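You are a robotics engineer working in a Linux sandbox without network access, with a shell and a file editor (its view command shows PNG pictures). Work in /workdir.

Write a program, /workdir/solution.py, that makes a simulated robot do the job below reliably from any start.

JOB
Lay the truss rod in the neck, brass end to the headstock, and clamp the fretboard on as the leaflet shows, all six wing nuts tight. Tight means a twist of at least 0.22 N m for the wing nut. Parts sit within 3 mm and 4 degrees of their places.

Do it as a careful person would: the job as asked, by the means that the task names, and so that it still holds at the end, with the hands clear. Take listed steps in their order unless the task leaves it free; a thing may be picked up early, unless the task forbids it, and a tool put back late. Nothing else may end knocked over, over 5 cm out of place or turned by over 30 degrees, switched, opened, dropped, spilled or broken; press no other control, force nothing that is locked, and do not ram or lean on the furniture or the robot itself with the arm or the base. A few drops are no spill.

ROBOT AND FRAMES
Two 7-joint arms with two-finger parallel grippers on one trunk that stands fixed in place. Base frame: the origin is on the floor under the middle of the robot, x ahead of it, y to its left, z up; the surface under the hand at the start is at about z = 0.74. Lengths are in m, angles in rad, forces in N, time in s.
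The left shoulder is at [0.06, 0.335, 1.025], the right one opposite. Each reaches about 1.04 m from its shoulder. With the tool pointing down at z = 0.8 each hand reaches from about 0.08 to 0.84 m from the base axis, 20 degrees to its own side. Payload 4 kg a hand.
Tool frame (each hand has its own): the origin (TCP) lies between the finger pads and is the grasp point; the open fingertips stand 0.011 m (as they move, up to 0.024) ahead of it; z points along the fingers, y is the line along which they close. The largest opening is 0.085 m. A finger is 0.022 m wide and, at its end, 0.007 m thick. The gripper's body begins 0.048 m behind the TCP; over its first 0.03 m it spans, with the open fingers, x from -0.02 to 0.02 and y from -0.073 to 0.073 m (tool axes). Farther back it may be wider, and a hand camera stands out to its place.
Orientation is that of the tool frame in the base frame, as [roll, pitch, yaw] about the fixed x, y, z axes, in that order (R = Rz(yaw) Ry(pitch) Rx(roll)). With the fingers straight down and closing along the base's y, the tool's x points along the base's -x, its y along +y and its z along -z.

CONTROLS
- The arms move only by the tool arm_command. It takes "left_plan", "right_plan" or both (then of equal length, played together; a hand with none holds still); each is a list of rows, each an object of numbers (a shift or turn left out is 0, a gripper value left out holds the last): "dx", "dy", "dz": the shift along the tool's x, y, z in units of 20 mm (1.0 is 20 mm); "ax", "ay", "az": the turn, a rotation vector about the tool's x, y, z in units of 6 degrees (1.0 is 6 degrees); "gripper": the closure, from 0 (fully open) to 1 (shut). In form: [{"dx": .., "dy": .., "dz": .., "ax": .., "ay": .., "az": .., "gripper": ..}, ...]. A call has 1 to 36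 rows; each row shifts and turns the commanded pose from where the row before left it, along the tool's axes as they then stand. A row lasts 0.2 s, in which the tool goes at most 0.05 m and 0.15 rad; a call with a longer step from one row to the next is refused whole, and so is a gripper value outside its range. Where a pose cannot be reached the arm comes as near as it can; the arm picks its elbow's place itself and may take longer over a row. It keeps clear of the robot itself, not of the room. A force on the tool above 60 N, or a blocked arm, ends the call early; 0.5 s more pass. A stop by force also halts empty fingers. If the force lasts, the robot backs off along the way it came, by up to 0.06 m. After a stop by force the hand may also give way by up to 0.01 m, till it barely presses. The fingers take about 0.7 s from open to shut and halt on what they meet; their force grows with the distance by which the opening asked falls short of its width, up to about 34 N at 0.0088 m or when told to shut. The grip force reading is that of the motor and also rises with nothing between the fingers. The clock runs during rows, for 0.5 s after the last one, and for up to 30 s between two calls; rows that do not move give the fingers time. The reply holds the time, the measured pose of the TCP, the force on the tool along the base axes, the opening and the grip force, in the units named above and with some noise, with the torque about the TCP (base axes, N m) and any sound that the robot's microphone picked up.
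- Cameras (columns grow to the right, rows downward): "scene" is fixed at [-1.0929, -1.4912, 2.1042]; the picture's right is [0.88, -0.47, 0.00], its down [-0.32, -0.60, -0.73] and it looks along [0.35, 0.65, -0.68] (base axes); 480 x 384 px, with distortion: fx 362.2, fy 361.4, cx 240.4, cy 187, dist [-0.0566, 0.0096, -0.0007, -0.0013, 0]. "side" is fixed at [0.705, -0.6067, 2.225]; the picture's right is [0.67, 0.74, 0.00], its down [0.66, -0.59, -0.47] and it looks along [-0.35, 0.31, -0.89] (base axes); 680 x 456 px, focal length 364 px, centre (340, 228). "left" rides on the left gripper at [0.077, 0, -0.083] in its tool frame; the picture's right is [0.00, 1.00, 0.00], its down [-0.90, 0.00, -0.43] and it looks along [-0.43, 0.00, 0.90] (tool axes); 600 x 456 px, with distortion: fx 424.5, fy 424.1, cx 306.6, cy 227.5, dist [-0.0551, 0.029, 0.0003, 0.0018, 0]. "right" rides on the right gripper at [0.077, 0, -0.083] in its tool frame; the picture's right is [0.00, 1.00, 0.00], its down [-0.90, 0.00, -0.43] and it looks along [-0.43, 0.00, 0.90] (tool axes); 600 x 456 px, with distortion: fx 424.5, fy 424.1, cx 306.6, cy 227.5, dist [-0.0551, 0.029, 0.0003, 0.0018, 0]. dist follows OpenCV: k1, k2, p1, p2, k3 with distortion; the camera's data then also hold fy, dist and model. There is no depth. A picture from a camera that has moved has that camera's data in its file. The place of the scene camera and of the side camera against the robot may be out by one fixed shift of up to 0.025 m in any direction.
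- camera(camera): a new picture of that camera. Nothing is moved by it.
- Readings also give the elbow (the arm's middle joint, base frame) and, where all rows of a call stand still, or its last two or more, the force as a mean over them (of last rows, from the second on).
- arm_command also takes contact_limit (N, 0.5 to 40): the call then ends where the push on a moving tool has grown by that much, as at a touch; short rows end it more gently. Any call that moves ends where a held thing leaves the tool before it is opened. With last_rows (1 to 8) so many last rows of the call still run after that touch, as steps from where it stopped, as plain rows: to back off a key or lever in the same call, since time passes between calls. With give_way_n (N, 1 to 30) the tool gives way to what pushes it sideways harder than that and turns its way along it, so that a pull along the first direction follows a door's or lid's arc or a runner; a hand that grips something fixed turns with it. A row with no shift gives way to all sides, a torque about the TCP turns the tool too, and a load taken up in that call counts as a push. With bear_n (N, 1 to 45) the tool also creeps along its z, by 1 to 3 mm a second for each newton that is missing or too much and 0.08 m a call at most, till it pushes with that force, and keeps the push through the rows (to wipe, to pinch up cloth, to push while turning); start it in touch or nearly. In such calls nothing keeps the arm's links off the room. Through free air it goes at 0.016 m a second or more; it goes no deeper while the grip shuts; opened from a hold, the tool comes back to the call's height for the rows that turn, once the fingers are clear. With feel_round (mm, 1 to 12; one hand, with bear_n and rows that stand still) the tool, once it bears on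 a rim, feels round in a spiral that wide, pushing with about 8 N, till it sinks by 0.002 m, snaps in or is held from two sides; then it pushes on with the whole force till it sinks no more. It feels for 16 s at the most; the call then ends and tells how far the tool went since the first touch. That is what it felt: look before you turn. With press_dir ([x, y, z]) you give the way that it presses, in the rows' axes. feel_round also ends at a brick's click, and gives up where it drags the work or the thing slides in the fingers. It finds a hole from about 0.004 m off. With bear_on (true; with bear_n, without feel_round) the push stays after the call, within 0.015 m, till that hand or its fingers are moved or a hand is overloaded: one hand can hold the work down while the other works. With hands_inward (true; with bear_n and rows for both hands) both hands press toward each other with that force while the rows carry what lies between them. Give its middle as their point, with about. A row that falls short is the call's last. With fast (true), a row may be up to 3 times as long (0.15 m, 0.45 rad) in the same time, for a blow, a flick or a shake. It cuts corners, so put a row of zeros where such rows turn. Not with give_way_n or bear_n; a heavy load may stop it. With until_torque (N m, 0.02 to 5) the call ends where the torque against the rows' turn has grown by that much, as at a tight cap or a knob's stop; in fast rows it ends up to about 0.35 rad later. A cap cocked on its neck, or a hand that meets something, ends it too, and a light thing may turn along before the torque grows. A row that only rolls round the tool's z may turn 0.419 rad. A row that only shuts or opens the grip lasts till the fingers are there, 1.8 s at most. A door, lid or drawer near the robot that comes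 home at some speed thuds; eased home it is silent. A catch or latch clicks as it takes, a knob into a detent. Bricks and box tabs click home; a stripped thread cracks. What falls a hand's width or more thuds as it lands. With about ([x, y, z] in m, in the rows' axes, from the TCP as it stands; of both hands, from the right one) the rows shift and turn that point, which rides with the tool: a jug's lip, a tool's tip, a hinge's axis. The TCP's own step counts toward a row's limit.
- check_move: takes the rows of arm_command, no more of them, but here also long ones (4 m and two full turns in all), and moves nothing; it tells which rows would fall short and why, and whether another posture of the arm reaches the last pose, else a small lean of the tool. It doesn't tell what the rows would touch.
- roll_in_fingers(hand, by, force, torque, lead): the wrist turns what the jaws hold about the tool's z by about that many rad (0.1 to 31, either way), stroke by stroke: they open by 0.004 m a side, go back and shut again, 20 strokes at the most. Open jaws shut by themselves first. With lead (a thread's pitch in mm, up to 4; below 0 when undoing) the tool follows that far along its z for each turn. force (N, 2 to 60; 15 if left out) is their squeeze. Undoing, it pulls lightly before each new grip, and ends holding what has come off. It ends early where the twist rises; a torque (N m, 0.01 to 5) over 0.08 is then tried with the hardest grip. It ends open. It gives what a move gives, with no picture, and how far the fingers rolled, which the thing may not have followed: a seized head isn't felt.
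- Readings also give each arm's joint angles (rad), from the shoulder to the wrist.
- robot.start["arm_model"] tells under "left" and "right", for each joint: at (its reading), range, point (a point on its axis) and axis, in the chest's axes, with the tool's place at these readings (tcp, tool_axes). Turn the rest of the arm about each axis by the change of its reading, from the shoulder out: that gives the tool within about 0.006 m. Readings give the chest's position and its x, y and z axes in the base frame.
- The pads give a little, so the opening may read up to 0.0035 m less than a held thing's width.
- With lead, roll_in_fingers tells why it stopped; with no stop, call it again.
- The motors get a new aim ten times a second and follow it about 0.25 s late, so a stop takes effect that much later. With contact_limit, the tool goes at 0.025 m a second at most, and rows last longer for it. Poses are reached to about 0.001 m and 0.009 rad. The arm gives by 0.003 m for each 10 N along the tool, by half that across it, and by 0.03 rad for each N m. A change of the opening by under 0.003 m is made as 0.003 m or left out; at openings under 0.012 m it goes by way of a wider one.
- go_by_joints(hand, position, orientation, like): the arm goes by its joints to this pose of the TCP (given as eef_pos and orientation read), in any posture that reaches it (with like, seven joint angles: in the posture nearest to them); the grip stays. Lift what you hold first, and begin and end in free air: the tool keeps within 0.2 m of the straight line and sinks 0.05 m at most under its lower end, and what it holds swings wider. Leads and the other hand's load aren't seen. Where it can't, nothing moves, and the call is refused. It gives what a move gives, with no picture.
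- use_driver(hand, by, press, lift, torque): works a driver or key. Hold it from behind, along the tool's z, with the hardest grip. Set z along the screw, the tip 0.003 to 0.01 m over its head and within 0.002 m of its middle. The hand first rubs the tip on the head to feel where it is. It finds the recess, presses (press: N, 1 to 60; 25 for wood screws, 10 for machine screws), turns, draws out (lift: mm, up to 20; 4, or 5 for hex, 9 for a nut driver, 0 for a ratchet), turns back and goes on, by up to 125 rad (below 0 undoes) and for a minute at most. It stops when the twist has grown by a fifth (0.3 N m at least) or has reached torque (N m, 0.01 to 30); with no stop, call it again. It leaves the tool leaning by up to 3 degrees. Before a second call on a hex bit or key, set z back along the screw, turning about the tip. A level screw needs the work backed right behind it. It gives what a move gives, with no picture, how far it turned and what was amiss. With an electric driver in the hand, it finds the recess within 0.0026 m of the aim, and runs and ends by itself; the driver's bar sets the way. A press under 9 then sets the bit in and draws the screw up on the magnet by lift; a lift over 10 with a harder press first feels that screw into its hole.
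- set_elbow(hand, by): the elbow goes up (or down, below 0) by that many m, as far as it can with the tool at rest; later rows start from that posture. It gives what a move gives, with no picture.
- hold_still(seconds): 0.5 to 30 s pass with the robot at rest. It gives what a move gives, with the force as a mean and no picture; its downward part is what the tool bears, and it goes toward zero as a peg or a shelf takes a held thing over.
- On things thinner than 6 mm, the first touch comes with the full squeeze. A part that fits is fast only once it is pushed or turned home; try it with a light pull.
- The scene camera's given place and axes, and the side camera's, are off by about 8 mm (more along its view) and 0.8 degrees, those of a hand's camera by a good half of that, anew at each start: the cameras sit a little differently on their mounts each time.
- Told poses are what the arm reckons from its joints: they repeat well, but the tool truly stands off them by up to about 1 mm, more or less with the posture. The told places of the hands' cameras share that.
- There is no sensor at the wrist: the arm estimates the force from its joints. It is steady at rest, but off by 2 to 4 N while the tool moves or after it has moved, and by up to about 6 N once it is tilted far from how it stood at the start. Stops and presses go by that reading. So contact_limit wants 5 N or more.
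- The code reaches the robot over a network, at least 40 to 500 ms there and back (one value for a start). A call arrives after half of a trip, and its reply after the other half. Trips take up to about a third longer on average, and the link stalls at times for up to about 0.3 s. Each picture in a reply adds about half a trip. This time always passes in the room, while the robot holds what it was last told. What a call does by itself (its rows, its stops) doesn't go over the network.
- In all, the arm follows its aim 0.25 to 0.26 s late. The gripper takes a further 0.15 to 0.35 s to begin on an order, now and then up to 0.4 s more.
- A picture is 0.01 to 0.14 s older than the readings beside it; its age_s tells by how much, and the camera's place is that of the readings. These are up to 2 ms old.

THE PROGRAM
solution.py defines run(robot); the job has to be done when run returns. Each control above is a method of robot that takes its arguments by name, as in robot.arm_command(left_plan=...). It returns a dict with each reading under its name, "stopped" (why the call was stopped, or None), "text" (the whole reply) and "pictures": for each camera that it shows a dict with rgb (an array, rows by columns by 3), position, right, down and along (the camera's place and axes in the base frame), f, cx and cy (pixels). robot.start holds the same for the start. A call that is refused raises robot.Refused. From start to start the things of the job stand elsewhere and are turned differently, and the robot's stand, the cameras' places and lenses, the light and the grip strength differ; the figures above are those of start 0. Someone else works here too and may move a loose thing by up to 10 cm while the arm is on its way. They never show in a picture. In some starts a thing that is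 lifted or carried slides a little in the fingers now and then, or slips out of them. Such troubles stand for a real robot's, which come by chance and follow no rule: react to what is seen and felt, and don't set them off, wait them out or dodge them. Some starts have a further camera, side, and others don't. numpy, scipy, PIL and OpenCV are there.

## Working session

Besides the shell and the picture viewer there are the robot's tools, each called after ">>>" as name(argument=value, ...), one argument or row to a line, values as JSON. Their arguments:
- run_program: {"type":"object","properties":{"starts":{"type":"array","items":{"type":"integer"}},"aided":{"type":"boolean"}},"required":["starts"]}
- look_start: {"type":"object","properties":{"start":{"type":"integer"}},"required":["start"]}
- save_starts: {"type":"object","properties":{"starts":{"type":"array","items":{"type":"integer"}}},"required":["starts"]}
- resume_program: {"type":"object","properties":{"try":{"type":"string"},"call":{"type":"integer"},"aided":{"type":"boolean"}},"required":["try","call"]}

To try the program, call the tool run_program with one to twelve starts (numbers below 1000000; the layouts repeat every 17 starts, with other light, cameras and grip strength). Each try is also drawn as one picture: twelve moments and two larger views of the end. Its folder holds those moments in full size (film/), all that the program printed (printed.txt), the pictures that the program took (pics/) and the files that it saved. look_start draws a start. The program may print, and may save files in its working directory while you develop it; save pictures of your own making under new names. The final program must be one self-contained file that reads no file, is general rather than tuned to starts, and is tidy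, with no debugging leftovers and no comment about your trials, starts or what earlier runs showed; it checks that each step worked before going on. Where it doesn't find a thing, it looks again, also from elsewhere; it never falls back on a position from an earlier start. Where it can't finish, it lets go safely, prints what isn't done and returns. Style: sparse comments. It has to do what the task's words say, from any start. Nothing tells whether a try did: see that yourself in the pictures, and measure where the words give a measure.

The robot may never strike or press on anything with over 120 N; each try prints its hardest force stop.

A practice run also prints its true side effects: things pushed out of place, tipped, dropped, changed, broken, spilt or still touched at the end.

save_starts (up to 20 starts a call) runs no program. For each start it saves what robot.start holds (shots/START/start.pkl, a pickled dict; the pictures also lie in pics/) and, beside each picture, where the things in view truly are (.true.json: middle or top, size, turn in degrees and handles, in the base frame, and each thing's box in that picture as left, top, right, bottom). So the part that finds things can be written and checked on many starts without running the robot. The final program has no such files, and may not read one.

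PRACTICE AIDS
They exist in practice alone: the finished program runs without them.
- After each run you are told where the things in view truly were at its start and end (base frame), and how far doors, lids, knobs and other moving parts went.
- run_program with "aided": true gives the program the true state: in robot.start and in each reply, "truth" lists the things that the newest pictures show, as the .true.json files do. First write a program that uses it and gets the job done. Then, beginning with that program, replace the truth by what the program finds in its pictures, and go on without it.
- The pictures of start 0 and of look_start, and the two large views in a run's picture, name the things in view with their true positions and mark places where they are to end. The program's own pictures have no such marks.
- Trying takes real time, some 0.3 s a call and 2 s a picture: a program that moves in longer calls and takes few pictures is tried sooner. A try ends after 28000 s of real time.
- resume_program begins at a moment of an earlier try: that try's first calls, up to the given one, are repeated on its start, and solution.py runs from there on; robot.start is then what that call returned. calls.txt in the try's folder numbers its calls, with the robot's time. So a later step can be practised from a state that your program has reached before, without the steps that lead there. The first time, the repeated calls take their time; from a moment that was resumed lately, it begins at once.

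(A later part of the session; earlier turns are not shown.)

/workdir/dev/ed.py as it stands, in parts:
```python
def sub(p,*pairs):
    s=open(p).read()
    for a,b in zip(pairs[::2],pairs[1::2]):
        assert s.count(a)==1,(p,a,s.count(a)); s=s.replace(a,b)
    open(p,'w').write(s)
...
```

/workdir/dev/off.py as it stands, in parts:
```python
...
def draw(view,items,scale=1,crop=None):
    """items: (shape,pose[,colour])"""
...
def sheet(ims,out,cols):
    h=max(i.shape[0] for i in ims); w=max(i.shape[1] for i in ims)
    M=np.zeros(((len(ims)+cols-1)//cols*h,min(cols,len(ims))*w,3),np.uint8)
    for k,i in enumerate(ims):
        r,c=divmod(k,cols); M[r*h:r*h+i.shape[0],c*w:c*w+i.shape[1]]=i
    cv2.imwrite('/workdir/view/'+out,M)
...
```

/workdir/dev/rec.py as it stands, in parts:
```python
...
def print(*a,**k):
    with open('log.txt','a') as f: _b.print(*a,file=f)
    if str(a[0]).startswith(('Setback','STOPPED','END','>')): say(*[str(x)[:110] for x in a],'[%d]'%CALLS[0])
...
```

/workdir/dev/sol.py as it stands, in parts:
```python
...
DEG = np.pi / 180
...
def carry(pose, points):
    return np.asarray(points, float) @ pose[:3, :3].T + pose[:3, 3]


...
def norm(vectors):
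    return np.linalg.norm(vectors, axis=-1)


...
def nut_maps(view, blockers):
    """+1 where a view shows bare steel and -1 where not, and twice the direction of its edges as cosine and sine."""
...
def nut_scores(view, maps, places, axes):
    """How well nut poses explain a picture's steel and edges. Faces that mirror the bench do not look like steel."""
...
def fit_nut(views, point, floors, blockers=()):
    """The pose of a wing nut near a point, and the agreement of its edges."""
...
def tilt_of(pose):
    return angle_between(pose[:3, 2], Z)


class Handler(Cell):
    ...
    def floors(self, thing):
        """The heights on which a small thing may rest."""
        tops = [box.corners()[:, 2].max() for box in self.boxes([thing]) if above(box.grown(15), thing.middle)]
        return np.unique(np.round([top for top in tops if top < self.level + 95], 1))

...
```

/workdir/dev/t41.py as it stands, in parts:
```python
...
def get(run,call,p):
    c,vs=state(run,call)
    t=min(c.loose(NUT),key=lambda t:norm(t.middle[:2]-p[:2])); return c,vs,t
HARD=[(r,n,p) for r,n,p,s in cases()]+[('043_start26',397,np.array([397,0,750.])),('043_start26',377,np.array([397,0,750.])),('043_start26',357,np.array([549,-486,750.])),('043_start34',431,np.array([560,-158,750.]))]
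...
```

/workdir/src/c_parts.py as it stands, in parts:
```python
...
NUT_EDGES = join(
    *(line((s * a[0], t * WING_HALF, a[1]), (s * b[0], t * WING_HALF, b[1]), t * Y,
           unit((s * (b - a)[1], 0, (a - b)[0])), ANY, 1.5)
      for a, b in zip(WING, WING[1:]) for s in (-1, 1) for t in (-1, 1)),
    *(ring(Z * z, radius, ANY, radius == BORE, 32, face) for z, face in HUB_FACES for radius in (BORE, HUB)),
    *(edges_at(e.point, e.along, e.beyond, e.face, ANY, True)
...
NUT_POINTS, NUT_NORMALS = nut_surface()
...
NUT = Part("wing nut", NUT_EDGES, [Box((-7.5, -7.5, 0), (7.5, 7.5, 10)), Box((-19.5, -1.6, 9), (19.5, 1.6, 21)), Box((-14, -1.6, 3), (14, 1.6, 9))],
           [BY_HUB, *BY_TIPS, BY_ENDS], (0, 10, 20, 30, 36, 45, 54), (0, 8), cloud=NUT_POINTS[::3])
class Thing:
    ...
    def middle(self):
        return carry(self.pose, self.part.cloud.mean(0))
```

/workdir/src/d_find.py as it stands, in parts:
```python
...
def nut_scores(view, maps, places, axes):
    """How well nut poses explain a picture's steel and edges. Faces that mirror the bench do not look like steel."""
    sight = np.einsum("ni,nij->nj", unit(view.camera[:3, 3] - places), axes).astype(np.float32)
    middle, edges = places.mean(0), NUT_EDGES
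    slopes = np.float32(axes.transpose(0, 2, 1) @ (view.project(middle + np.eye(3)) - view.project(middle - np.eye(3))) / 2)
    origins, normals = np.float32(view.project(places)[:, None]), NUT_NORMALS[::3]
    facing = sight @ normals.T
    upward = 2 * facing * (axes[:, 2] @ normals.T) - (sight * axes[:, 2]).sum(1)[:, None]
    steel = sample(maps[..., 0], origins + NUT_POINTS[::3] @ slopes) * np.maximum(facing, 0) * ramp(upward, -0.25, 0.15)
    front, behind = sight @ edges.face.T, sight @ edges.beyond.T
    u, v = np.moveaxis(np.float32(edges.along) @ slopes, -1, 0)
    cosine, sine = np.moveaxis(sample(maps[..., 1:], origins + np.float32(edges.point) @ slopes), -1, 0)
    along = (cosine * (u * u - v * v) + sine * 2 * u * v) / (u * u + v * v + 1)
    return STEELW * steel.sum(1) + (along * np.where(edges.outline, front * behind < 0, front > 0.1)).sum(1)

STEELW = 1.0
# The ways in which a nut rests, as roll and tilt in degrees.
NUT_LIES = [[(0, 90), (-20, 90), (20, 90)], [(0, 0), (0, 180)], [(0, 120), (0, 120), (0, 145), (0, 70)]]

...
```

```bash
cd /workdir; cat src/h_job.py; cat dev/build.py; cat dev/rec.py; cat dev/go.py; ls dev runs | head -150
```

```text
# ---------------------------------------------------------------- the job

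# A nut counts as tight at this twist (N m; the reading is rough), or where its wings pry the jaws this far open.
TIGHT, PRIED = 0.7, 17.6


class Job(Handler):
    def __init__(self, robot):
        super().__init__(robot)
        self.tried, self.offered = [], None

    def on_neck(self, x, y, z, pitch=0.0, yaw=0.0):
        return self.jig @ frame((x, y, z), rot(Z * yaw) @ rot(Y * pitch))

    def choose(self, part, place):
        """The loose part that lies nearest to a place, of those that have been tried least often."""
        def rank(thing):
            return sum(kind is part and norm(thing.middle - spot) < 20 for kind, spot in self.tried), norm(thing.middle - place)

        thing = min(self.loose(part), key=rank, default=None)
        if thing is None:
            raise Trouble(f"no loose {part.name} is to be seen")
        self.tried.append((part, thing.middle))
        return thing

    def fetch(self, part, goals, height, drop=1.5):
        """Take a part and hold it at that height over the goal that suits best. The fingers stop short by drop."""
        goals = [shifted(self.jig @ goal, Z * drop) for goal in goals]
        thing = self.choose(part, goals[0][:3, 3])
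        plan = self.prepare(thing, lambda: self.plan(thing, goals))
        self.take(thing, plan)
        goal = shifted(plan.goal, -Z * drop)
        self.travel(plan.arm, shifted(goal, Z * height) @ inv(plan.arm.in_hand))
        self.offered = thing, goal
        return plan.arm, goal

    def put(self, part, goals, entry, drop=1.5):
        """Put a part onto its pins or into its hole, which it meets at the height entry over its goal."""
        arm, goal = self.fetch(part, goals, entry + 10, drop)
        for again in range(3):
            self.measure(arm, again)
            if self.lower(arm, goal, entry):
                return self.leave(arm, goal)
            arm.move(shifted(goal, Z * (entry + 10)) @ inv(arm.in_hand), step=5)
        raise Trouble(f"the {part.name} does not go down")

    def leave(self, arm, goal):
        thing = arm.load
        self.let_go(arm)
        if not self.seated(thing, goal, 0.6):
            raise Trouble(f"the {thing.part.name} does not lie in its place")

    def seated(self, thing, goal, slant):
        """Look from the side whether a thing lies in its place."""
        part, point, thing.pose = thing.part, goal[:3, 3], goal
        views = self.inspect(self.nearest(point), point, 380 if part.long else 200, (slant,), [thing], self.jig[:3, 0] * part.long)
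        hidden = [box.placed(self.jig) for box in STUD_BOXES] + [box.placed(shifted(self.jig, -Z * 3.5)) for box in JIG_BOXES]
        pose, share = refine(views, part.edges, goal, (1, 0.5, 3, 0.002, 0.01, 0.003), hidden)
        off = carry(pose, part.cloud) - carry(goal, part.cloud)
        thing.fitted = share > 0.4 and norm(off[:, :2]).max() < 3 and -5 < off[:, 2].min() and off[:, 2].max() < 3
        return thing.fitted

    def lay_rod(self):
        arm, goal = self.fetch(ROD, [frame(X * np.mean(CHANNEL[:2]))], 24, 9)
        self.measure(arm)

        def tool(x, z, pitch):
            return self.on_neck(CHANNEL[0] + x, 0, z, -pitch * DEG) @ frame((212.5, 0, 9)) @ inv(arm.in_hand)

        arm.move(tool(5, 3, 1.5), step=5)
        arm.square_up(tool(5, 3, 1.5))
        along, across = self.jig[:3, :2].T
        arm.slide([across * y - Z * z for y, z in ((0, 2), (0, 4), (1, 5), (0, 5), (-1, 5), (-1, 6), (0, 6), (0, 7))])
        arm.slide([-along * x for x in (2, 4, 5, 6)])
        arm.play([shifted(tool(-0.5, -4, pitch), across * y)
                  for pitch, y in zip(np.linspace(1.4, 0.2, 12), itertools.cycle((0, 0.8, 0, -0.8)))], contact_limit=10)
        arm.feel(-Z * 2.5)
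        self.leave(arm, goal)

    def start_nut(self, stud):
        """Stand a nut up, put it on a stud and turn it till it has taken the thread."""
        top = carry(self.jig, stud)
        arm, nut = self.nearest(top), self.choose(NUT, top)
        goals = [self.on_neck(*stud, yaw=yaw * DEG) for yaw in range(0, 360, 30)]
        self.take(nut, self.prepare(nut, lambda: tilt_of(nut.pose) < 0.1 and self.plan(nut, goals, [BY_HUB], [arm], DEG)))
        axes = hand_axes(arm.bearing(top) + 2.55)
        tool = frame(top - axes @ arm.in_hand[:3, 3], axes)
        self.travel(arm, shifted(tool, Z * 15))
        if self.measure(arm) > 2.5:
            raise Trouble("a wing nut has slid in the fingers")
        self.clear_for(arm)
        arm.move(frame(top + Z * 3 - axes @ arm.in_hand[:3, 3], axes), step=5)
        arm.feel(-Z * 9, 8)
        if nut.pose[2, 3] - top[2] > -2:
            arm.feel_round(2)
        first = heading(arm.tool)
        arm.play(arm.turning(5.1, 0.3, nut.pose[:3, 3]), bear_n=6)
        height, turned = nut.pose[2, 3], (first - heading(arm.tool)) % (2 * np.pi)
        arm.slide([Z * z for z in (1, 2, 3, 4, 4)])
        if nut.pose[2, 3] > height + 2:
            raise Trouble("a wing nut does not take the thread")
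        arm.slide([-Z * 2.5] * 2)
        arm.load, nut.fitted = None, True
        nut.pose = flat(*top[:2], top[2] - LEAD_IN - PITCH * turned / (2 * np.pi), heading(nut.pose))
        return nut

    def nut_on(self, stud):
        return next((nut for nut in self.fitted(NUT) if norm(nut.middle - carry(self.jig, stud)) < 25), None)

    def review(self, nut):
        """Look whether a nut is still on its stud, and how it stands there."""
        views = self.inspect(self.nearest(nut.middle), nut.middle, 180, (0, 0.6), [nut])
        starts = [flat(*nut.pose[:2, 3], self.jig[2, 3] + BAR_TOP + z, yaw * DEG) for z in (1, 4, 7) for yaw in range(0, 180, 12)]
        pose, share = best(refine(views, NUT_EDGES, start, (1, 1, 2, 0, 0, 0.1)) for start in starts)
        if share > 0.5:
            nut.pose = pose
        elif views:
            self.things.remove(nut)

    def stroke(self, nut, pace):
        """Take a nut on its stud by the hub and turn it by up to half a turn. Returns whether it is tight."""
        arm, seat = self.nearest(nut.middle), self.jig[2, 3] + BAR_TOP
        bearing = arm.bearing(nut.middle)
        ahead = 1.0 + wrap(heading(nut.pose) - bearing - 1.0, np.pi)
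        tool = frame(carry(nut.pose, Z * (2.5 + fingertip(BY_HUB.width))), hand_axes(bearing + ahead))
        if norm(arm.aim[:3, 3] - tool[:3, 3]) > 6:
            self.clear_for(arm)
            self.travel(arm, shifted(tool, Z * 25), opening=50)
            arm.move(tool, step=8)
        poses = [arm.aim, *arm.turning(-arm.side * (arm.twist(arm.aim) - arm.twist(tool))), tool]
        arm.play([*poses, tool], [50] * len(poses) + [0])
        if not 12 < arm.opening < 30:
            self.release(nut)
            self.review(nut)
            raise Trouble("the jaws do not get hold of a wing nut on its stud")
        idle = max(arm.torque, 0)

        def turned():
            return wrap(heading(tool) - heading(arm.tool) - 2) + 2

        def tight():
            return arm.torque > idle + TIGHT or arm.opening > PRIED

        if not tight() and arm.play(arm.turning(min(np.pi, ahead + 2.4), pace), until_torque=0.5):
            for _ in range(12):
                if tight() or turned() > ahead + 2.5:
                    break
                arm.play(arm.turning(0.045))
        height = max(nut.pose[2, 3] - PITCH * turned() / (2 * np.pi), seat)
        nut.pose = flat(*nut.pose[:2, 3], height, heading(arm.tool) + 0.47 * tight())
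        return tight()

    def release(self, nut):
        arm = self.nearest(nut.middle)
        arm.jaws(50)
        arm.move(shifted(arm.aim, Z * 25))

    def run_down(self, stud):
        """Screw a nut down till it is just clear of its bar, so that the bar stays level."""
        nut = self.nut_on(stud) or self.start_nut(stud)
        for _ in range(14):
            if nut.pose[2, 3] < self.jig[2, 3] + BAR_TOP + PITCH or self.stroke(nut, 0.39):
                break
        self.release(nut)

    def tighten(self, stud):
        if not self.nut_on(stud):
            self.run_down(stud)
        nut = self.nut_on(stud)
        tight = any(self.stroke(nut, 0.09) for _ in range(12))
        self.release(nut)
        if not tight:
            raise Trouble("a wing nut does not get tight")

    def steps(self):
        step = functools.partial

        def places(point, yaws):
            return [flat(*point, yaw * DEG) for yaw in yaws]

        yield "finding the jig and the parts", self.set_up
        yield "laying the truss rod", self.lay_rod
        for hole in PIN_HOLES:
            goals = [goal @ end for goal in places(hole + Z * PIN_TOP, range(0, 360, 15)) for end in (np.eye(4), PIN_FLIP)]
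            yield "setting the locating pins", step(self.put, PIN, goals, 30 - PIN_TOP)
        yield "laying the fretboard", step(self.put, FRETBOARD, places(Z * 6, [0]), PIN_TOP, 8)
        yield "laying the caul", step(self.put, CAUL, places(Z * 30, [0, 180]), PIN_TOP - 6)
        for x in STUDS[::2, 0]:
            yield "laying the clamp bars", step(self.put, BAR, places((x, 0, BAR_TOP), [90, -90]), STUD_TOP - 30)
        for stud in STUDS:
            yield "screwing on the wing nuts", step(self.run_down, stud)
        for stud in STUDS[[3, 2, 1, 0, 5, 4, 3, 2, 1, 0]]:
            yield "tightening the wing nuts", step(self.tighten, stud)

    def recover(self):
        """Empty the hands and look again. Returns whether the part that was let go last lies in its place after all."""
        offered, self.offered = not (self.left.load or self.right.load) and self.offered, None
        for arm in self.arms:
            self.unload(arm)
        if offered and self.seated(*offered, 0.3):
            return True
        if self.bench:
            self.take_stock(self.survey())
        return False

    def attempt(self, step, tries=8):
        """Returns whether the step got done."""
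        self.offered = None
        for again in range(tries):
            try:
                if not (again and self.recover()):
                    step()
                return True
            except (Trouble, ValueError) as trouble:
                print(f"Setback: {trouble}.")
        return False

    def withdraw(self):
        for arm in self.arms:
            with contextlib.suppress(Trouble):
                self.unload(arm)
            with contextlib.suppress(Trouble):
                if arm.load:
                    arm.feel(Z * (self.level - arm.tool[2, 3]), 8, 4)
                    self.let_go(arm)
                self.park(arm)


def run(robot):
    job = Job(robot)
    steps = list(job.steps())
    while steps and job.attempt(steps[0][1]):
        steps.pop(0)
    job.withdraw()
    print(f"Not done: {', '.join(dict.fromkeys(name for name, _ in steps))}." if steps else "Done.")
import glob,sys,base64,pickle
s=''.join(open(f).read() for f in sorted(glob.glob('/workdir/src/*.py')))
open('/workdir/dev/sol.py','w').write(s)
if len(sys.argv)>1:
    if sys.argv[1]!='final':
        s+='\n\nSTATE=None\n'
        for a in sys.argv[1:]:
            if a.endswith('.pkl'):
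                b=open(a,'rb').read(); s+='STATE=%r\n'%base64.b64encode(b); print('resume at call',pickle.loads(b)['calls'])
            elif '=' in a: s+=a+'\n'
            else: s+=open('/workdir/dev/'+a).read()
    open('/workdir/solution.py','w').write(s)
import pickle,base64,time as _time
np.set_printoptions(precision=2,suppress=True,linewidth=200)
import builtins as _b
say=_b.print
def print(*a,**k):
    with open('log.txt','a') as f: _b.print(*a,file=f)
    if str(a[0]).startswith(('Setback','STOPPED','END','>')): say(*[str(x)[:110] for x in a],'[%d]'%CALLS[0])
def dump(name,views,**kw):
    pickle.dump(dict(views=[dict({k:x for k,x in v.__dict__.items() if k not in('arm','rgb')},png=cv2.imencode('.png',v.rgb)[1],arm=v.arm.name) for v in views],
      arms={v.arm.name:dict(base=v.arm.base,mount=v.arm.mount,bench_colour=v.arm.bench_colour) for v in views},**kw),open(name+'.pkl','wb'))
CHECK_COUNTS=1; CALLS=[0]; CELL=[None]; PICS=[]
_call,_look,_init=Cell.call,Arm.look,Cell.__init__
def _count(self,control,**a):
    CALLS[0]+=1; r=_call(self,control,**a)
    if r and not (('until_torque' in a or a.get('contact_limit',99)<10) and ('as much as was asked' in str(r) or 'amount asked' in str(r))): print('   [%d] stopped: %s'%(CALLS[0],str(r)[:130]))
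    text=self.readings['text']
    if control=='check_move':
        CALLS[0]+=CHECK_COUNTS-1
        if 'short' in text: print('   [%d] vetoed: %s'%(CALLS[0],text[:5]+text[text.find('('):][:100]))
    elif 'sound' in text or 'thud' in text or 'crack' in text: print('>  SOUND',[l[:100] for l in text.split('\n') if 'sound' in l or 'thud' in l or 'crack' in l])
    return r
def _seen(self):
    CALLS[0]+=1; v=_look(self); v.call=CALLS[0]
    dump('v%04d'%CALLS[0],[v],jig=self.cell.jig,things=[(t.part.name,t.pose,t.fitted) for t in self.cell.things],loads={a.name:(a.load.part.name,a.in_hand,a.tool,a.opening) for a in self.cell.arms if a.load})
    return v
Cell.call,Arm.look=_count,_seen
PARTS={p.name:p for p in globals().values() if isinstance(p,Part)} if False else None
def _parts(): return {p.name:p for p in list(globals().values()) if isinstance(p,Part)}
def _enc(x):
    if isinstance(x,Box): return ('#box',x.half,x.pose)
    if isinstance(x,Thing): return ('#thing',dict(x.__dict__,part=x.part.name))
    if isinstance(x,list): return [_enc(y) for y in x]
    return x
def _dec(x):
    if isinstance(x,list): return [_dec(y) for y in x]
    if isinstance(x,tuple) and len(x) and isinstance(x[0],str):
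        if x[0]=='#box': return Box(-x[1],x[1],x[2])
        if x[0]=='#thing':
            t=Thing(_parts()[x[1]['part']],None); t.__dict__.update(dict(x[1],part=t.part)); return t
    return x
def checkpoint(c,name):
    c.call('hold_still',seconds=0.5)
    d=dict(cell={k:_enc(v) for k,v in c.__dict__.items() if k not in('robot','readings','left','right','arms','report','surveys','offered','tried')},calls=CALLS[0],
      arms={a.name:dict({k:v for k,v in a.__dict__.items() if k not in('cell','load')},load=c.things.index(a.load) if a.load else None) for a in c.arms})
    pickle.dump(d,open('ck_%s.pkl'%name,'wb'))
def restore(cls,robot):
    d=pickle.loads(base64.b64decode(STATE)); c=cls.__new__(cls); c.robot=robot; c.readings=dict(robot.start); c.report=''
    c.__dict__.update({k:_dec(v) for k,v in d['cell'].items()}); CALLS[0]=d['calls']
    for n,a in d['arms'].items():
        arm=Arm.__new__(Arm); arm.moves=3; arm.asked=None; arm.__dict__.update(a); arm.cell=c; arm.load=None if a['load'] is None else c.things[a['load']]; setattr(c,n,arm)
    c.tried=[]; c.offered=None; c.surveys=itertools.cycle(SURVEYS[::-1])
    c.arms=(c.left,c.right); return c
def truth(c,word):
    return [(np.round(np.array(t['centre'])*1000).tolist(),t['yaw'],t['tilt'],t['foot_top_z']) for t in c.readings.get('truth',[]) if word in t['name']]
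def desc(p): return '%s yaw %.1f tilt %.1f'%(p[:3,3],heading(p)/DEG,tilt_of(p)/DEG)
_take=Handler.take
def _take2(self,thing,plan):
    g=plan.grip; tg=plan.goal@inv(g.in_hand)
    print('  [%d] take %s %s %s: width %.0f%s open %.0f lean %.0f twist %.1f stretch %.0f cost %.1f -> goal tilt %.0f lean %.0f twist %.1f'%(CALLS[0],thing.part.name,desc(thing.pose),plan.arm.name,g.pinch.width,'' if any(g.pinch is q for q in thing.part.pinches) else ' ROUGH',g.opening,lean_of(g.pose)/DEG,plan.arm.twist(g.pose),plan.arm.stretch(g.pose),plan.cost,tilt_of(plan.goal)/DEG,lean_of(tg)/DEG,plan.arm.twist(tg)),flush=True)
    _take(self,thing,plan); print('     got width %.1f'%plan.arm.opening)
Handler.take=_take2
Arm.force=property(lambda s:s.reading('ft_force'))
VERBOSE=globals().get('VERBOSE',0)
_play=Arm.play
def _play2(self,poses,opening=None,**o):
    r=_play(self,poses,opening,**o)
    if r=='the arm fell short' or VERBOSE>0:
        print('   [%d] %s rows %d %s -> %s lean %.0f miss %s joints %s F %s'%(CALLS[0],self.name,len(poses),o,self.tool[:3,3],lean_of(self.tool)/DEG,difference(self.tool,poses[-1])*[1,1,1,57,57,57],self.reading('joint angles'),self.force))
    return r
Arm.play=_play2
_attempt=Job.attempt
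def _attempt2(self,step,*a,**k):
    name=getattr(step,'func',step).__name__; self.step_no=getattr(self,'step_no',-1)
    if name not in('tighten','set_up') or self.step_no==14: checkpoint(self,'%02d'%self.step_no)
    print('## step',self.step_no,name,'call',CALLS[0],'t=%.0f'%self.readings['t'],flush=True)
    def step2():
        try: step()
        except ValueError:
            import traceback; print(traceback.format_exc()); raise
    r=_attempt(self,step2,*a,**k); self.step_no+=1; return r
Job.attempt=_attempt2
def wrap_method(cls,name,after,before=lambda *a,**k:None):
    f=getattr(cls,name)
    @functools.wraps(f)
    def g(self,*a,**k):
        b=before(self,*a,**k); r=f(self,*a,**k); after(self,b,r,*a,**k); return r
    setattr(cls,name,g)
LASTFIT=[None]
def _keep(name):
    f=globals()[name]
    def g(*a,**k):
        LASTFIT[0]=f(*a,**k); return LASTFIT[0]
    globals()[name]=g
for _n in('refine','fit_nut','fit_askew','fit_lying_pin'): _keep(_n)
_D=[1,1,1,57,57,57]
wrap_method(Arm,'feel_round',lambda s,b,r,*a,**k:print('   [%d] felt round: moved %s'%(CALLS[0],s.tool[:3,3]-b)),lambda s,*a,**k:s.tool[:3,3])
wrap_method(Cell,'unwind',lambda s,b,r,arm:print('   [%d] unwound %s %s -> %s at %s'%(CALLS[0],arm.name,b,arm.reading('joint angles'),arm.tool[:3,3].round())),lambda s,arm:arm.reading('joint angles'))
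wrap_method(Cell,'take_stock',lambda s,b,r,v:print('   [%d] stock'%CALLS[0],' '.join('%s(%.0f,%.0f,%.0f)'%(t.part.name.split()[-1][:4],*t.middle) for t in s.things if not t.fitted)))
wrap_method(Handler,'locate',lambda s,b,r,t:(not r or LASTFIT[0][1]<.7 or norm(t.middle-b)>8) and print('   [%d] locate %s %s share %.2f at %s moved %.1f'%(CALLS[0],t.part.name,r,LASTFIT[0][1],t.middle.round(),norm(t.middle-b))),lambda s,t:t.middle)
wrap_method(Handler,'fit_load',lambda s,b,r,arm,v:print('   [%d] in hand, %d views: share %.2f slid %.1f %s'%(CALLS[0],len(v),r[1],arm.load.part.apart(r[0],arm.load.pose),(difference(inv(arm.tool)@r[0],arm.in_hand)*_D).round(1))))
wrap_method(Handler,'lower',lambda s,b,r,arm,goal,e:print('   [%d] lowered %s: off %s F %s'%(CALLS[0],r,(arm.load.pose-goal)[:3,3].round(1),arm.force)))
wrap_method(Job,'seated',lambda s,b,r,t,goal,sl:print('   [%d] seated %s %s share %.2f off %.1f %s'%(CALLS[0],t.part.name,r,LASTFIT[0][1],t.part.apart(LASTFIT[0][0],goal),(difference(LASTFIT[0][0],goal)*_D).round(1))))
wrap_method(Job,'stroke',lambda s,b,r,nut,pace:(r or pace<.3) and print('   [%d] stroke: tight %s turned %.2f T %.2f opening %.1f height %.1f'%(CALLS[0],r,(b-nut.pose[2,3])/PITCH*6.28,s.nearest(nut.middle).reading('ft_torque')[2],s.nearest(nut.middle).opening,nut.pose[2,3]-s.jig[2,3]-BAR_TOP)),lambda s,nut,pace:nut.pose[2,3])
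wrap_method(Handler,'push_clear',lambda s,b,r,t:print('> push %s %s from %s to %s'%(t.part.name,r,b.round(),t.middle.round())),lambda s,t:t.middle)
wrap_method(Job,'review',lambda s,b,r,n:print('> review nut: kept %s %s share %.2f'%(n in s.things,desc(n.pose),LASTFIT[0][1])))
LAST=globals().get('LAST',99)
def run(robot):
    import traceback
    try:
        job=restore(Job,robot) if STATE else Job(robot)
        steps=list(job.steps())[getattr(job,'step_no',-1)+1:LAST+1]
        while steps and job.attempt(steps[0][1]): steps.pop(0)
        job.withdraw()
        print('END t=%.0f calls %d'%(job.readings['t'],CALLS[0]), 'NOT DONE %d'%len(steps) if steps else 'done')
    except Exception as e:
        print(traceback.format_exc()); print('STOPPED crash',repr(e))
dev:
build.py
cal0.pkl
ed.py
full.py
geo.py
go.py
gstat.py
kin.py
lib0.py
m1.py
m10.py
m2.py
m3.py
m4.py
m5.py
m6.py
m7.py
m8.py
m9.py
mont.py
nutfits.pkl
off.py
rec.py
sol.py
t1.py
t10.py
t11.py
t12.py
t13.py
t14.py
t15.py
t16.py
t17.py
t18.py
t19.py
t2.py
t20.py
t21.py
t22.py
t23.py
t24.py
t25.py
t26.py
t27.py
t28.py
t29.py
t3.py
t30.py
t31.py
t32.py
t33.py
t34.py
t35.py
t36.py
t37.py
t38.py
t39.py
t4.py
t40.py
t41.py
t42.py
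t43.py
t5.py
t6.py
t7.py
t8.py
t9.py
truths.py
vs.py
x1.py
x2.py
x3.py
zoom.py

runs:
002_start1
003_start0
004_start0
005_start0
006_start0
007_start0
008_start8
008_start9
009_start0
009_start1
009_start14
009_start5
010_start1
010_start9
011_start5
012_start5
013_start5
014_start5
015_start5
016_start5
017_start5
018_start5
019_start5
020_start5
021_start5
022_start5
023_start5
024_start5
025_start5
026_start5
027_start5
028_start10
028_start11
028_start12
028_start13
028_start15
028_start16
028_start2
028_start3
028_start4
028_start6
028_start7
029_start0
029_start1
029_start2
029_start3
029_start4
029_start6
030_start6
031_start5
032_start17
032_start18
032_start19
032_start20
032_start21
032_start22
032_start23
032_start24
032_start25
032_start26
032_start27
032_start28
033_start17
034_start17
035_start17
036_start17
037_start18
037_start19
037_start20
037_start21
037_start22
037_start23
037_start24
037_start25
```

```bash
cd /workdir; cat dev/t36.py; echo ------; cat dev/t37.py; echo ------; cat dev/t41.py; echo -----; cat dev/t40.py; echo -----; cat dev/t35.py; echo ----; cat dev/t20.py; echo ----; cat dev/t39.py; echo ----; cat dev/ed.py; ls runs | tail -40
```

```text
from kin import *
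from collections import Counter
import os
def state(run,call):
    run=glob.glob('runs/'+run+'*')[0]
    cks=[f for f in sorted(glob.glob(run+'/ck_*.pkl')) if pickle.load(open(f,'rb'))['calls']<=call]
    c=kin(cks[-1]); fs=[f for f in sorted(glob.glob(run+'/v*.pkl')) if int(f[-8:-4])<=call]
    vs=[load(f,c)[1][0] for f in fs[-2:]]; d=pickle.load(open(fs[-1],'rb'))
    P={p.name:p for p in sol.__dict__.values() if isinstance(p,Part)}
    c.things=[]
    for n,p,f in d['things']:
        t=Thing(P[n],p,n=='wing nut' and not f and np.allclose(p[:3,:3],np.eye(3))); t.fitted=f; c.things.append(t)
    return c,vs
def names(c,thing):
    n=['bench','wall']+['leaflet']*len(c.leaflet)+['jig']*10+['rest']*3
    for t in c.things:
        if t is not thing: n+=[t.part.name.split()[-1]]*len(t.boxes)
    return n+['self']*len(thing.boxes)
def why(c,thing,pinches):
    others=c.boxes([thing]); around,with_it=Obstacles(others),Obstacles(others+thing.boxes); R=Counter(); N=names(c,thing)
    for g in grips(thing,pinches or thing.part.pinches,c.level):
        for arm in c.arms:
            w='%.0f '%g.pinch.width
            if not arm.reaches(g.pose): R[w+'reach']+=1; continue
            wide,shut=hand_clouds(round(g.opening)),hand_clouds(round(g.pinch.width))
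            if around.gap(shut,g.pose,1)<.9 or with_it.gap(wide,g.pose,1)<.9:
                k={N[i]+str(j) for i,b in enumerate(others+thing.boxes) for j in range(len(wide)) if min(Obstacles([b]).gap(wide[j:j+1],g.pose,1),Obstacles([b]).gap(shut[j:j+1],g.pose,1) if i<len(others) else 1)<.9}
                R[w+'hit '+','.join(sorted(k))]+=1; continue
            ways=[w for w in (-g.pose[:3,2]*HOVER,Z*HOVER) if arm.reaches(shifted(g.pose,w),.6)]
            if not ways: R[w+'hover reach']+=1; continue
            if not [w for w in ways if all(with_it.gap(wide,shifted(g.pose,w*k/8),2)>min(.9*k,1.9) for k in range(1,9))]: R[w+'way hit']+=1; continue
            R[w+'ok']+=1
    return dict(R.most_common(10))
def nut_at(c,vs,xy):
    t=min(c.loose(NUT),key=lambda t:norm(t.middle[:2]-xy)); t.pose,sh=fit_nut(vs,t.middle,c.floors(t),c.leaflet); t.vague=False
    return t,sh
if __name__=='__main__':
  ims=[]
  for run,call,xy in (('042_start18',1113,(921,-142)),('042_start20',1094,(825,-185)),('042_start20',1070,(517,-390)),('042_start25',987,(807,-65)),('042_start26',955,(572,-482)),('042_start26',919,(488,-369)),('042_start28',998,(885,-150)),('042_start18',401,(754,-60))):
    c,vs=state(run,call); t,sh=nut_at(c,vs,xy)
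    print(run,t.middle.round(),'share %.2f yaw %.0f tilt %.0f roll %.0f'%(sh,heading(t.pose)/DEG,tilt_of(t.pose)/DEG,np.arcsin(t.pose[2,0])/DEG),'leaflet',c.leaflet[0].corners()[:,0].min().round(),why(c,t,None))
    ims.append(draw(vs[0],[(NUT_EDGES,t.pose)],1.5,(t.middle,120)))
  sheet(ims,'a.png',4)
------
from t36 import *
def show(c,t,p):
    if p is None: return 'NONE'
    g=p.grip; tg=p.goal@inv(g.in_hand)
    return '%s w%.0f%s d%s lean %.0f -> tilt %.0f lean %.0f at %s cost %.1f'%(p.arm.name,g.pinch.width,'' if any(g.pinch is q for q in NUT.pinches) else ' rough',np.round(g.pinch.depths,1),lean_of(g.pose)/DEG,tilt_of(p.goal)/DEG,lean_of(tg)/DEG,p.goal[:2,3].round(),p.cost)
CASES=(('042_start18',1113,(921,-142)),('042_start20',1094,(825,-185)),('042_start20',1070,(517,-390)),('042_start25',987,(807,-65)),('042_start26',955,(572,-482)),('042_start26',919,(488,-369)),('042_start28',998,(885,-150)),('042_start18',401,(754,-60)),('043_start34',431,(560,-158)),('043_start26',377,(397,0)),('043_start26',290,(489,-380)),('043_start26',326,(573,-481)))
def one(k):
    run,call,xy=CASES[k]
    c,vs=state(run,call); t,sh=nut_at(c,vs,xy); out=[run+' %s tilt %.0f'%(t.middle.round(),tilt_of(t.pose)/DEG)]
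    for _ in range(4):
        t0=time.time(); p=c.plan_aside(t); out.append('   %.1fs '%(time.time()-t0)+show(c,t,p))
        if p is None: out.append('   push %s'%str((lambda q:q and ((q[1]-q[0])[:3,3].round(),round(lean_of(q[0])/DEG)))(c.plan_push(t))))
        if p is None or tilt_of(p.goal)<.1: break
        t.pose=p.goal
    return '\n'.join(out)
if __name__=='__main__':
    from multiprocessing import Pool
    for o in Pool(2).map(one,range(len(CASES))): print(o)
------
from t40 import *
def get(run,call,p):
    c,vs=state(run,call)
    t=min(c.loose(NUT),key=lambda t:norm(t.middle[:2]-p[:2])); return c,vs,t
HARD=[(r,n,p) for r,n,p,s in cases()]+[('043_start26',397,np.array([397,0,750.])),('043_start26',377,np.array([397,0,750.])),('043_start26',357,np.array([549,-486,750.])),('043_start34',431,np.array([560,-158,750.]))]
def one(a):
    (run,call,p),w=a; sol.STEELW=w
    c,vs,t=get(run,call,p); t0=time.time()
    pose,sh=fit_nut(vs,t.middle,c.floors(t),c.leaflet)
    txt='%s %d: %.2f tilt %3.0f low %4.1f d %4.1f %.0fs'%(run[1:3]+run[-2:],call,sh,tilt_of(pose)/DEG,carry(pose,NUT_POINTS)[:,2].min()-c.level,norm((Thing(NUT,pose).middle-t.middle)[:2]),time.time()-t0)
    return txt,[draw(v,[(NUT_EDGES,pose)],1.2,(t.middle,75)) for v in vs]
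if __name__=='__main__':
    from multiprocessing import Pool
    W=[float(x) for x in sys.argv[1:]]
    R=[Pool(2).map(one,[(h,w) for h in HARD]) for w in W]
    for r in zip(*R): print(' | '.join(x[0] for x in r))
    sheet([i for r in R[0] for i in r[1]],'a.png',8)
-----
# hard nut cases
from t36 import *
import re
def cases(limit=.62):
    out=[]
    for f in sorted(glob.glob('runs/04[23]_start*/log.txt')):
        for m in re.finditer(r'\[(\d+)\] locate wing nut (\w+) share (\S+) at \[(.*?)\]',open(f).read()):
            if float(m[3])<limit and '043_start25' not in f: out.append((f[5:16],int(m[1]),np.array(m[4].split(),float),float(m[3])))
    return out
if __name__=='__main__':
    ims=[]
    for run,call,p,s in cases():
        fs=[f for f in sorted(glob.glob('runs/%s/v*.pkl'%run)) if int(f[-8:-4])<=call][-2:]
        for f in fs:
            c,vs,d=load(f); im=draw(vs[0],[],1.2,(p,75)).copy(); cv2.putText(im,'%s %s %.2f'%(run[1:3]+run[-2:],f[-8:-4],s),(4,14),0,.45,(0,255,255),1); ims.append(im)
    sheet(ims,'a.png',8); print(len(ims))
-----
# stock from the first survey of a run
from t20 import *
import os
for run in sys.argv[1:]:
    run=glob.glob('runs/'+run+'*')[0]
    c=unpack(run+'/ck_00.pkl'); vs=[]
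    for f in sorted(glob.glob(run+'/v*.pkl'))[:4]: vs+=load(f,c)[1]
    c.things=[]; t=time.time(); c.take_stock(vs)
    print(run[5:],'%.0fs'%(time.time()-t),' '.join('%s(%.0f,%.0f,%.0f)'%(t.part.name.split()[-1][:4],*t.middle) for t in c.things))
----
from off import *
import base64
def unpack(f):
    import sol
    src=open('/workdir/dev/rec.py').read()
    ns=dict(sol.__dict__); ns['STATE']=base64.b64encode(open(f,'rb').read())
    a=src.index('def _parts'); b=src.index('def truth')
    exec('import pickle,base64\nCALLS=[0]\n'+src[a:b],ns)
    c=ns['restore'](sol.Job,FakeRobot())
    if len(c.leaflet)==1:
        base=c.leaflet[0].pose@inv(LEAFLET_BOXES[0].pose); c.leaflet=[b.placed(base) for b in LEAFLET_BOXES]
        c.fixtures[1:2]=[Box((c.bench.corners()[-1,0],-1000,600),(1300,1000,2000)),*c.leaflet]
    return c
if __name__=='__main__':
    c=unpack('runs/011_start5/ck_setup.pkl')
    rod=c.loose(ROD)[0]; print(rod.pose); print(c.leaflet[0].pose, c.jig)
    for t in c.things: print(t.part.name,t.pose[:3,3],heading(t.pose)/DEG)
    around=Obstacles(c.boxes([rod])); goal=c.on_neck(9.6,0,0)
    for g in list(grips(rod,ROD.pinches))[:42]:
        if c.left.reaches(g.pose):
            print(g.pose[:3,3],g.pose[:3,2],g.pose[:3,0],[round(around.gap([cl],g.pose),1) for cl in hand_clouds(18)],around.gap(hand_clouds(13),goal@inv(g.in_hand)))
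----
# synthetic coverage of the nut planner
from t37 import *
CK=sorted(glob.glob('runs/042_start*/ck_08.pkl'))
def lay(c,rng,xy,yaw=None,kind=None):
    kind=rng.choice(5,p=[.3,.17,.17,.3,.06]) if kind is None else kind
    roll,tilt=[(0,90),(-19,90),(19,90),(0,120),(0,0)][kind]
    axes=Rotation.from_euler('zxz',[roll,tilt,rng.uniform(0,360)],degrees=True).as_matrix()
    pose=frame(np.r_[xy,0],axes)@frame(-Z*9); 
    for floor in (c.level,c.level+9):
        pose=shifted(pose,Z*(floor+rng.uniform(-.2,.5)-carry(pose,NUT_POINTS)[:,2].min()))
        g=Obstacles(c.boxes()).gap([NUT_POINTS],shifted(pose,Z*1))
        if g>0.3 and (floor==c.level or all(above(c.loose(BOARD)[0].boxes[0],carry(pose,NUT_POINTS)))): return pose
def one(k):
    rng=np.random.default_rng(k); c=kin(CK[k%len(CK)])
    for t in c.loose(NUT):
        if t.vague: t.pose=flat(*t.middle[:2],t.middle[2]-2,rng.uniform(0,6))@frame(Y*9,rot(X*np.pi/2)); t.vague=False
    src=c.loose(NUT)[rng.integers(len(c.loose(NUT)))]; c.things.remove(src)
    while True:
        xy=src.middle[:2]+rng.normal(size=2)*45
        if not 280<xy[0]<930: continue
        p=lay(c,rng,xy)
        if p is not None: break
    t=Thing(NUT,p); c.things.append(t); out=[]; head='%d %s %s tilt %.0f'%(k,CK[k%len(CK)][9:16],t.middle.round(),tilt_of(t.pose)/DEG)
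    for _ in range(7):
        p=c.plan_aside(t)
        if p:
            out.append('U' if tilt_of(p.goal)<.1 else 'r' if not any(p.grip.pinch is q for q in NUT.pinches) else 'l'); t.pose=p.goal
            if out[-1]=='U': break
            continue
        ps=c.plan_push(t)
        if not ps: out.append('X'); break
        out.append('p'); c.things.remove(t); way=(ps[1]-ps[0])[:3,3]
        for _ in range(30):
            q=lay(c,rng,t.middle[:2]+(way-unit(way)*9)[:2]+rng.normal(size=2)*4,kind=3 if tilt_of(t.pose)>1.9 else None)
            if q is not None: t.pose=q; break
        c.things.append(t)
    return head,''.join(out)
if __name__=='__main__':
    from multiprocessing import Pool
    C=Counter()
    for h,o in Pool(2).imap_unordered(one,range(int(sys.argv[1]),int(sys.argv[2]))):
        C[o]+=1
        if o[-1]!='U' or len(o)>3: print(h,o,flush=True)
    print(C)
----
def sub(p,*pairs):
    s=open(p).read()
    for a,b in zip(pairs[::2],pairs[1::2]):
        assert s.count(a)==1,(p,a,s.count(a)); s=s.replace(a,b)
    open(p,'w').write(s)
def cut(p,a,b,new):
    s=open(p).read(); i=s.index(a); j=len(s) if b is None else s.index(b,i); open(p,'w').write(s[:i]+new+s[j:])
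033_start17
034_start17
035_start17
036_start17
037_start18
037_start19
037_start20
037_start21
037_start22
037_start23
037_start24
037_start25
037_start26
037_start27
037_start28
037_start29
038_start21
039_start28
040_start23
041_start23
042_start18
042_start19
042_start20
042_start21
042_start24
042_start25
042_start26
042_start27
042_start28
042_start29
043_start18
043_start20
043_start25
043_start26
043_start28
043_start30
043_start31
043_start32
043_start33
043_start34
```

```bash
cd /workdir; cp -r src data/src_043b; python3 - <<'E'
import sys; sys.path.insert(0,'dev')
from ed import *
sub('src/d_find.py','return STEELW * steel.sum(1) +','return steel.sum(1) +','\nSTEELW = 1.0\n','\n\n')
E
python3 dev/build.py; cat dev/off.py; cat dev/kin.py; cat dev/t43.py; grep -h "locate wing nut" runs/04[23]_start*/log.txt | awk '{print $5,$7}' | sort | uniq -c | sort -k2,2 -k3,3n | head -80
```

```text
import sys,pickle,glob,json,time; sys.path.insert(0,'/workdir/dev')
from sol import *
import sol
np.set_printoptions(precision=2,suppress=True,linewidth=200)
class FakeRobot:
    def __init__(s): s.start=pickle.load(open('/workdir/shots/0/start.pkl','rb'))
def load(f,c=None):
    d=pickle.load(open(f,'rb'))
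    if c is None:
        c=Cell(FakeRobot())
        for n,a in d['arms'].items(): getattr(c,n).__dict__.update(a)
    vs=[]
    for v in d['views']:
        w=View.__new__(View); w.__dict__.update(v); w.rgb=cv2.imdecode(v['png'],1); w.arm=getattr(c,v['arm']); vs.append(w)
    return c,vs,d
def draw(view,items,scale=1,crop=None):
    """items: (shape,pose[,colour])"""
    im=cv2.resize(view.rgb[...,::-1].copy(),None,fx=scale,fy=scale,interpolation=cv2.INTER_CUBIC)
    for it in items:
        for t in traces([view],it[0],it[1],2):
            for uv,a in zip(t.uv,t.agreement(it[1])):
                p=(uv+.5)*scale-.5
                cv2.circle(im,(int(p[0]*16),int(p[1]*16)),12,(0,255,0) if a>.5 else (255,0,255),-1,cv2.LINE_AA,4)
    if crop is not None:
        p,h=crop; u,v=np.int32(view.project(np.array([p]))[0]*scale); h=int(h*scale)
        im=cv2.copyMakeBorder(im,h,h,h,h,0); u=int(np.clip(u,0,600*scale)); v=int(np.clip(v,0,456*scale)); im=im[v:v+2*h,u:u+2*h]
    return im
def sheet(ims,out,cols):
    h=max(i.shape[0] for i in ims); w=max(i.shape[1] for i in ims)
    M=np.zeros(((len(ims)+cols-1)//cols*h,min(cols,len(ims))*w,3),np.uint8)
    for k,i in enumerate(ims):
        r,c=divmod(k,cols); M[r*h:r*h+i.shape[0],c*w:c*w+i.shape[1]]=i
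    cv2.imwrite('/workdir/view/'+out,M)
def groups(views,shape,pose,key,reach=4):
    G={}
    for t in traces(views,shape,pose,reach):
        m=t.misses(pose); P=carry(pose,t.points); 
        e=t.edges; out=np.where((((t.view.camera[:3,3]-P)@pose[:3,:3]*e.face).sum(1)>0)[:,None],e.beyond,e.face)
        g=((t.view.project(carry(pose,t.points+out*.1))-t.uv)*t.across).sum(1)*10
        for k in range(len(m)):
            if t.weight[k]>.5 and g[k]>.5*424/norm(P[k]-t.view.camera[:3,3]): G.setdefault(key(pick(e,k)),[]).append(-m[k]/g[k])
    return {k:(round(float(np.median(v)),2),len(v)) for k,v in sorted(G.items(),key=str) if len(v)>2}
def ortho(view,pose,x0,x1,y0,y1,s,grid=10):
    xs,ys=np.meshgrid(np.arange(x0,x1,1/s),np.arange(y1,y0,-1/s)); P=carry(pose,np.c_[xs.ravel(),ys.ravel(),0*xs.ravel()])
    uv=view.project(P).reshape(*xs.shape,2).astype(np.float32)
    im=cv2.remap(view.rgb,uv[...,0],uv[...,1],cv2.INTER_CUBIC)[...,::-1].copy()
    for x in range(-(-x0//grid)*grid,x1,grid):
        for y in range(-(-y0//grid)*grid,y1,grid): cv2.circle(im,(int((x-x0)*s),int((y1-y)*s)),2 if x==0 or y==0 else 1,(0,0,255),-1)
    return im
# purely kinematic stand-in for planning tests
from t20 import *
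def set_pose(c,arm,tool,opening=None):
    told=inv(arm.base)@tool; arm.told_aim=told
    c.readings[arm.name+'_eef_pos']=told[:3,3]/1000; c.readings[arm.name+'_orientation']=Rotation.from_matrix(told[:3,:3]).as_euler('xyz')
    j=list(c.readings[arm.name+'_joint angles']); j[6]=arm.twist(tool); j[0]=0; c.readings[arm.name+'_joint angles']=j
    if opening is not None: c.readings[arm.name+'_width']=opening/1000
    if arm.load: arm.load.pose=tool@arm.in_hand
def kin(ck):
    c=unpack(ck)
    for a in c.arms: set_pose(c,a,a.aim,85)
    def play(self,poses,opening=None,**o):
        op=None if opening is None else np.ravel(opening)[-1]
        set_pose(self.cell,self,poses[-1],op)
    Arm.play=play; Arm.can_follow=lambda s,p:True
    def look(self):
        v=View.__new__(View); v.arm=self; v.told=self.told; v.opening=self.opening; return v
    Arm.look=look
    return c
def hold(c,thing,plan):
    a=plan.arm; a.load,a.in_hand=thing,plan.grip.in_hand; set_pose(c,a,plan.grip.pose,plan.grip.pinch.width)
from t37 import *
def top(c,t,half=70,s=4):
    m=t.middle; xs,ys=np.meshgrid(np.arange(half,-half,-1/s)+m[0],np.arange(half,-half,-1/s)+m[1],indexing='ij')
    H=np.zeros(xs.shape)
    for z in (1,5,10,15,20,30,50):
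        P=np.c_[xs.ravel(),ys.ravel(),0*xs.ravel()+c.level+z]
        H[(Obstacles(c.boxes([t])).distances(P).min(0)<0).reshape(H.shape)]=z
    im=cv2.cvtColor(np.uint8(60*(H>0)+H*3.5),cv2.COLOR_GRAY2BGR)
    for p in carry(t.pose,NUT_POINTS): cv2.circle(im,(int((m[1]+half-p[1])*s),int((m[0]+half-p[0])*s)),2,(0,int(min(255,12*(p[2]-c.level))),255),-1)
    return im
ims=[]
for k in (5,8,6):
    run,call,xy=CASES[k]; c,vs=state(run,call); t,sh=nut_at(c,vs,xy); ims.append(top(c,t,60,3))
    print([ (o.middle.round(),o.vague) for o in c.neighbours(t,40)])
sheet(ims,'a.png',3)
      8 False 0.00
      1 False 0.10
      1 False 0.25
      1 False 0.27
      2 False 0.36
      1 True 0.46
      1 True 0.49
      1 True 0.56
      1 True 0.58
      1 True 0.59
      1 True 0.61
      1 True 0.62
      2 True 0.63
      1 True 0.64
      3 True 0.66
      2 True 0.67
      1 True 0.68
      3 True 0.69
      1 True 0.76
      3 True 0.79
      1 True 0.80
      1 True 0.81
      2 True 0.82
      1 True 0.84
      1 True 0.85
      1 True 0.86
      1 True 0.87
      1 True 0.88
```

```bash
cd /workdir; cat > dev/t44.py <<'E'
from t41 import *
def one(a):
    run,call,p=a
    c,vs,t=get(run,call,p); t0=time.time()
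    pose,sh=fit_nut(vs,t.middle,c.floors(t),c.leaflet)
    sc=[float(nut_scores(v,cv2.GaussianBlur(nut_maps(v,c.leaflet),(0,0),.7),pose[None,:3,3],pose[None,:3,:3])[0]) for v in vs]
    st=[]
    for v in vs:
        m=nut_maps(v,c.leaflet).copy(); m[...,1:]=0
        st.append(float(nut_scores(v,m,pose[None,:3,3],pose[None,:3,:3])[0]))
    txt='%s %4d: %.2f tilt %3.0f low %4.1f d %4.1f at %s score %s steel %s'%(run[1:3]+run[-2:],call,sh,tilt_of(pose)/DEG,carry(pose,NUT_POINTS)[:,2].min()-c.level,norm((Thing(NUT,pose).middle-t.middle)[:2]),t.middle[:2].round(),np.round(sc),np.round(st))
    return txt,[draw(v,[(NUT_EDGES,pose)],1.2,(t.middle,75)) for v in vs]
if __name__=='__main__':
    from multiprocessing import Pool
    R=Pool(2).map(one,HARD)
    for r in R: print(r[0])
    sheet([i for r in R for i in r[1]],'a.png',8)
E
time python3 dev/t44.py
```

```text
4218  683: 0.85 tilt 120 low  0.5 d  4.0 at [755. -65.] score [106.  58.] steel [ 37. -11.]
4218  743: 0.88 tilt 120 low  0.4 d  3.3 at [755. -64.] score [105.  57.] steel [ 38. -12.]
4219  646: 0.62 tilt  19 low -0.5 d  7.7 at [977. 266.] score [33. 32.] steel [0. 0.]
4219  857: 0.57 tilt  29 low -0.5 d  8.7 at [977. 265.] score [10. 10.] steel [0. 0.]
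4220  478: 0.62 tilt  90 low  8.4 d  2.8 at [ 501. -240.] score [90. 65.] steel [45. 24.]
4220 1010: 0.30 tilt  39 low -0.1 d 16.7 at [ 563. -315.] score [-13.  14.] steel [-24. -14.]
4224  652: 0.72 tilt  29 low  0.5 d  7.5 at [973. 220.] score [11. 11.] steel [0. 0.]
4224  783: 0.57 tilt  74 low  0.4 d  8.6 at [ 971. -203.] score [ 9. 12.] steel [0. 0.]
4226  292: 0.82 tilt 144 low  0.5 d  5.2 at [ 488. -381.] score [68. 44.] steel [ 13. -28.]
4226  828: 0.81 tilt 141 low  0.5 d  3.3 at [ 489. -379.] score [60. 49.] steel [  3. -19.]
4228  828: 0.69 tilt  90 low  0.2 d  5.0 at [ 890. -160.] score [89. 48.] steel [41.  0.]
4228  895: 0.71 tilt  90 low  0.2 d  7.0 at [ 885. -160.] score [85. 49.] steel [38.  0.]
4228  938: 0.73 tilt  90 low  0.2 d  1.6 at [ 884. -152.] score [79. 47.] steel [29.  0.]
4326  290: 0.83 tilt 145 low  0.6 d  4.7 at [ 489. -381.] score [69. 46.] steel [ 13. -24.]
4330  390: 0.04 tilt 124 low  0.3 d  2.6 at [398. -74.] score [-10. -11.] steel [-14. -16.]
4332  694: 0.41 tilt  71 low  0.0 d  6.1 at [970. 236.] score [10.  7.] steel [0. 0.]
4326  397: 0.93 tilt 180 low  0.4 d  0.7 at [398.  -0.] score [97. 77.] steel [19. 15.]
4326  377: 0.92 tilt 180 low  0.1 d  0.3 at [398.   0.] score [95. 88.] steel [20. 17.]
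4326  357: 0.87 tilt 180 low  8.9 d  8.8 at [ 548. -495.] score [101.  93.] steel [22. 19.]
4334  431: 0.93 tilt   0 low -0.1 d  2.4 at [ 563. -159.] score [89. 88.] steel [25. 16.]
real	0m47.864s
user	1m29.063s
sys	0m3.765s
```

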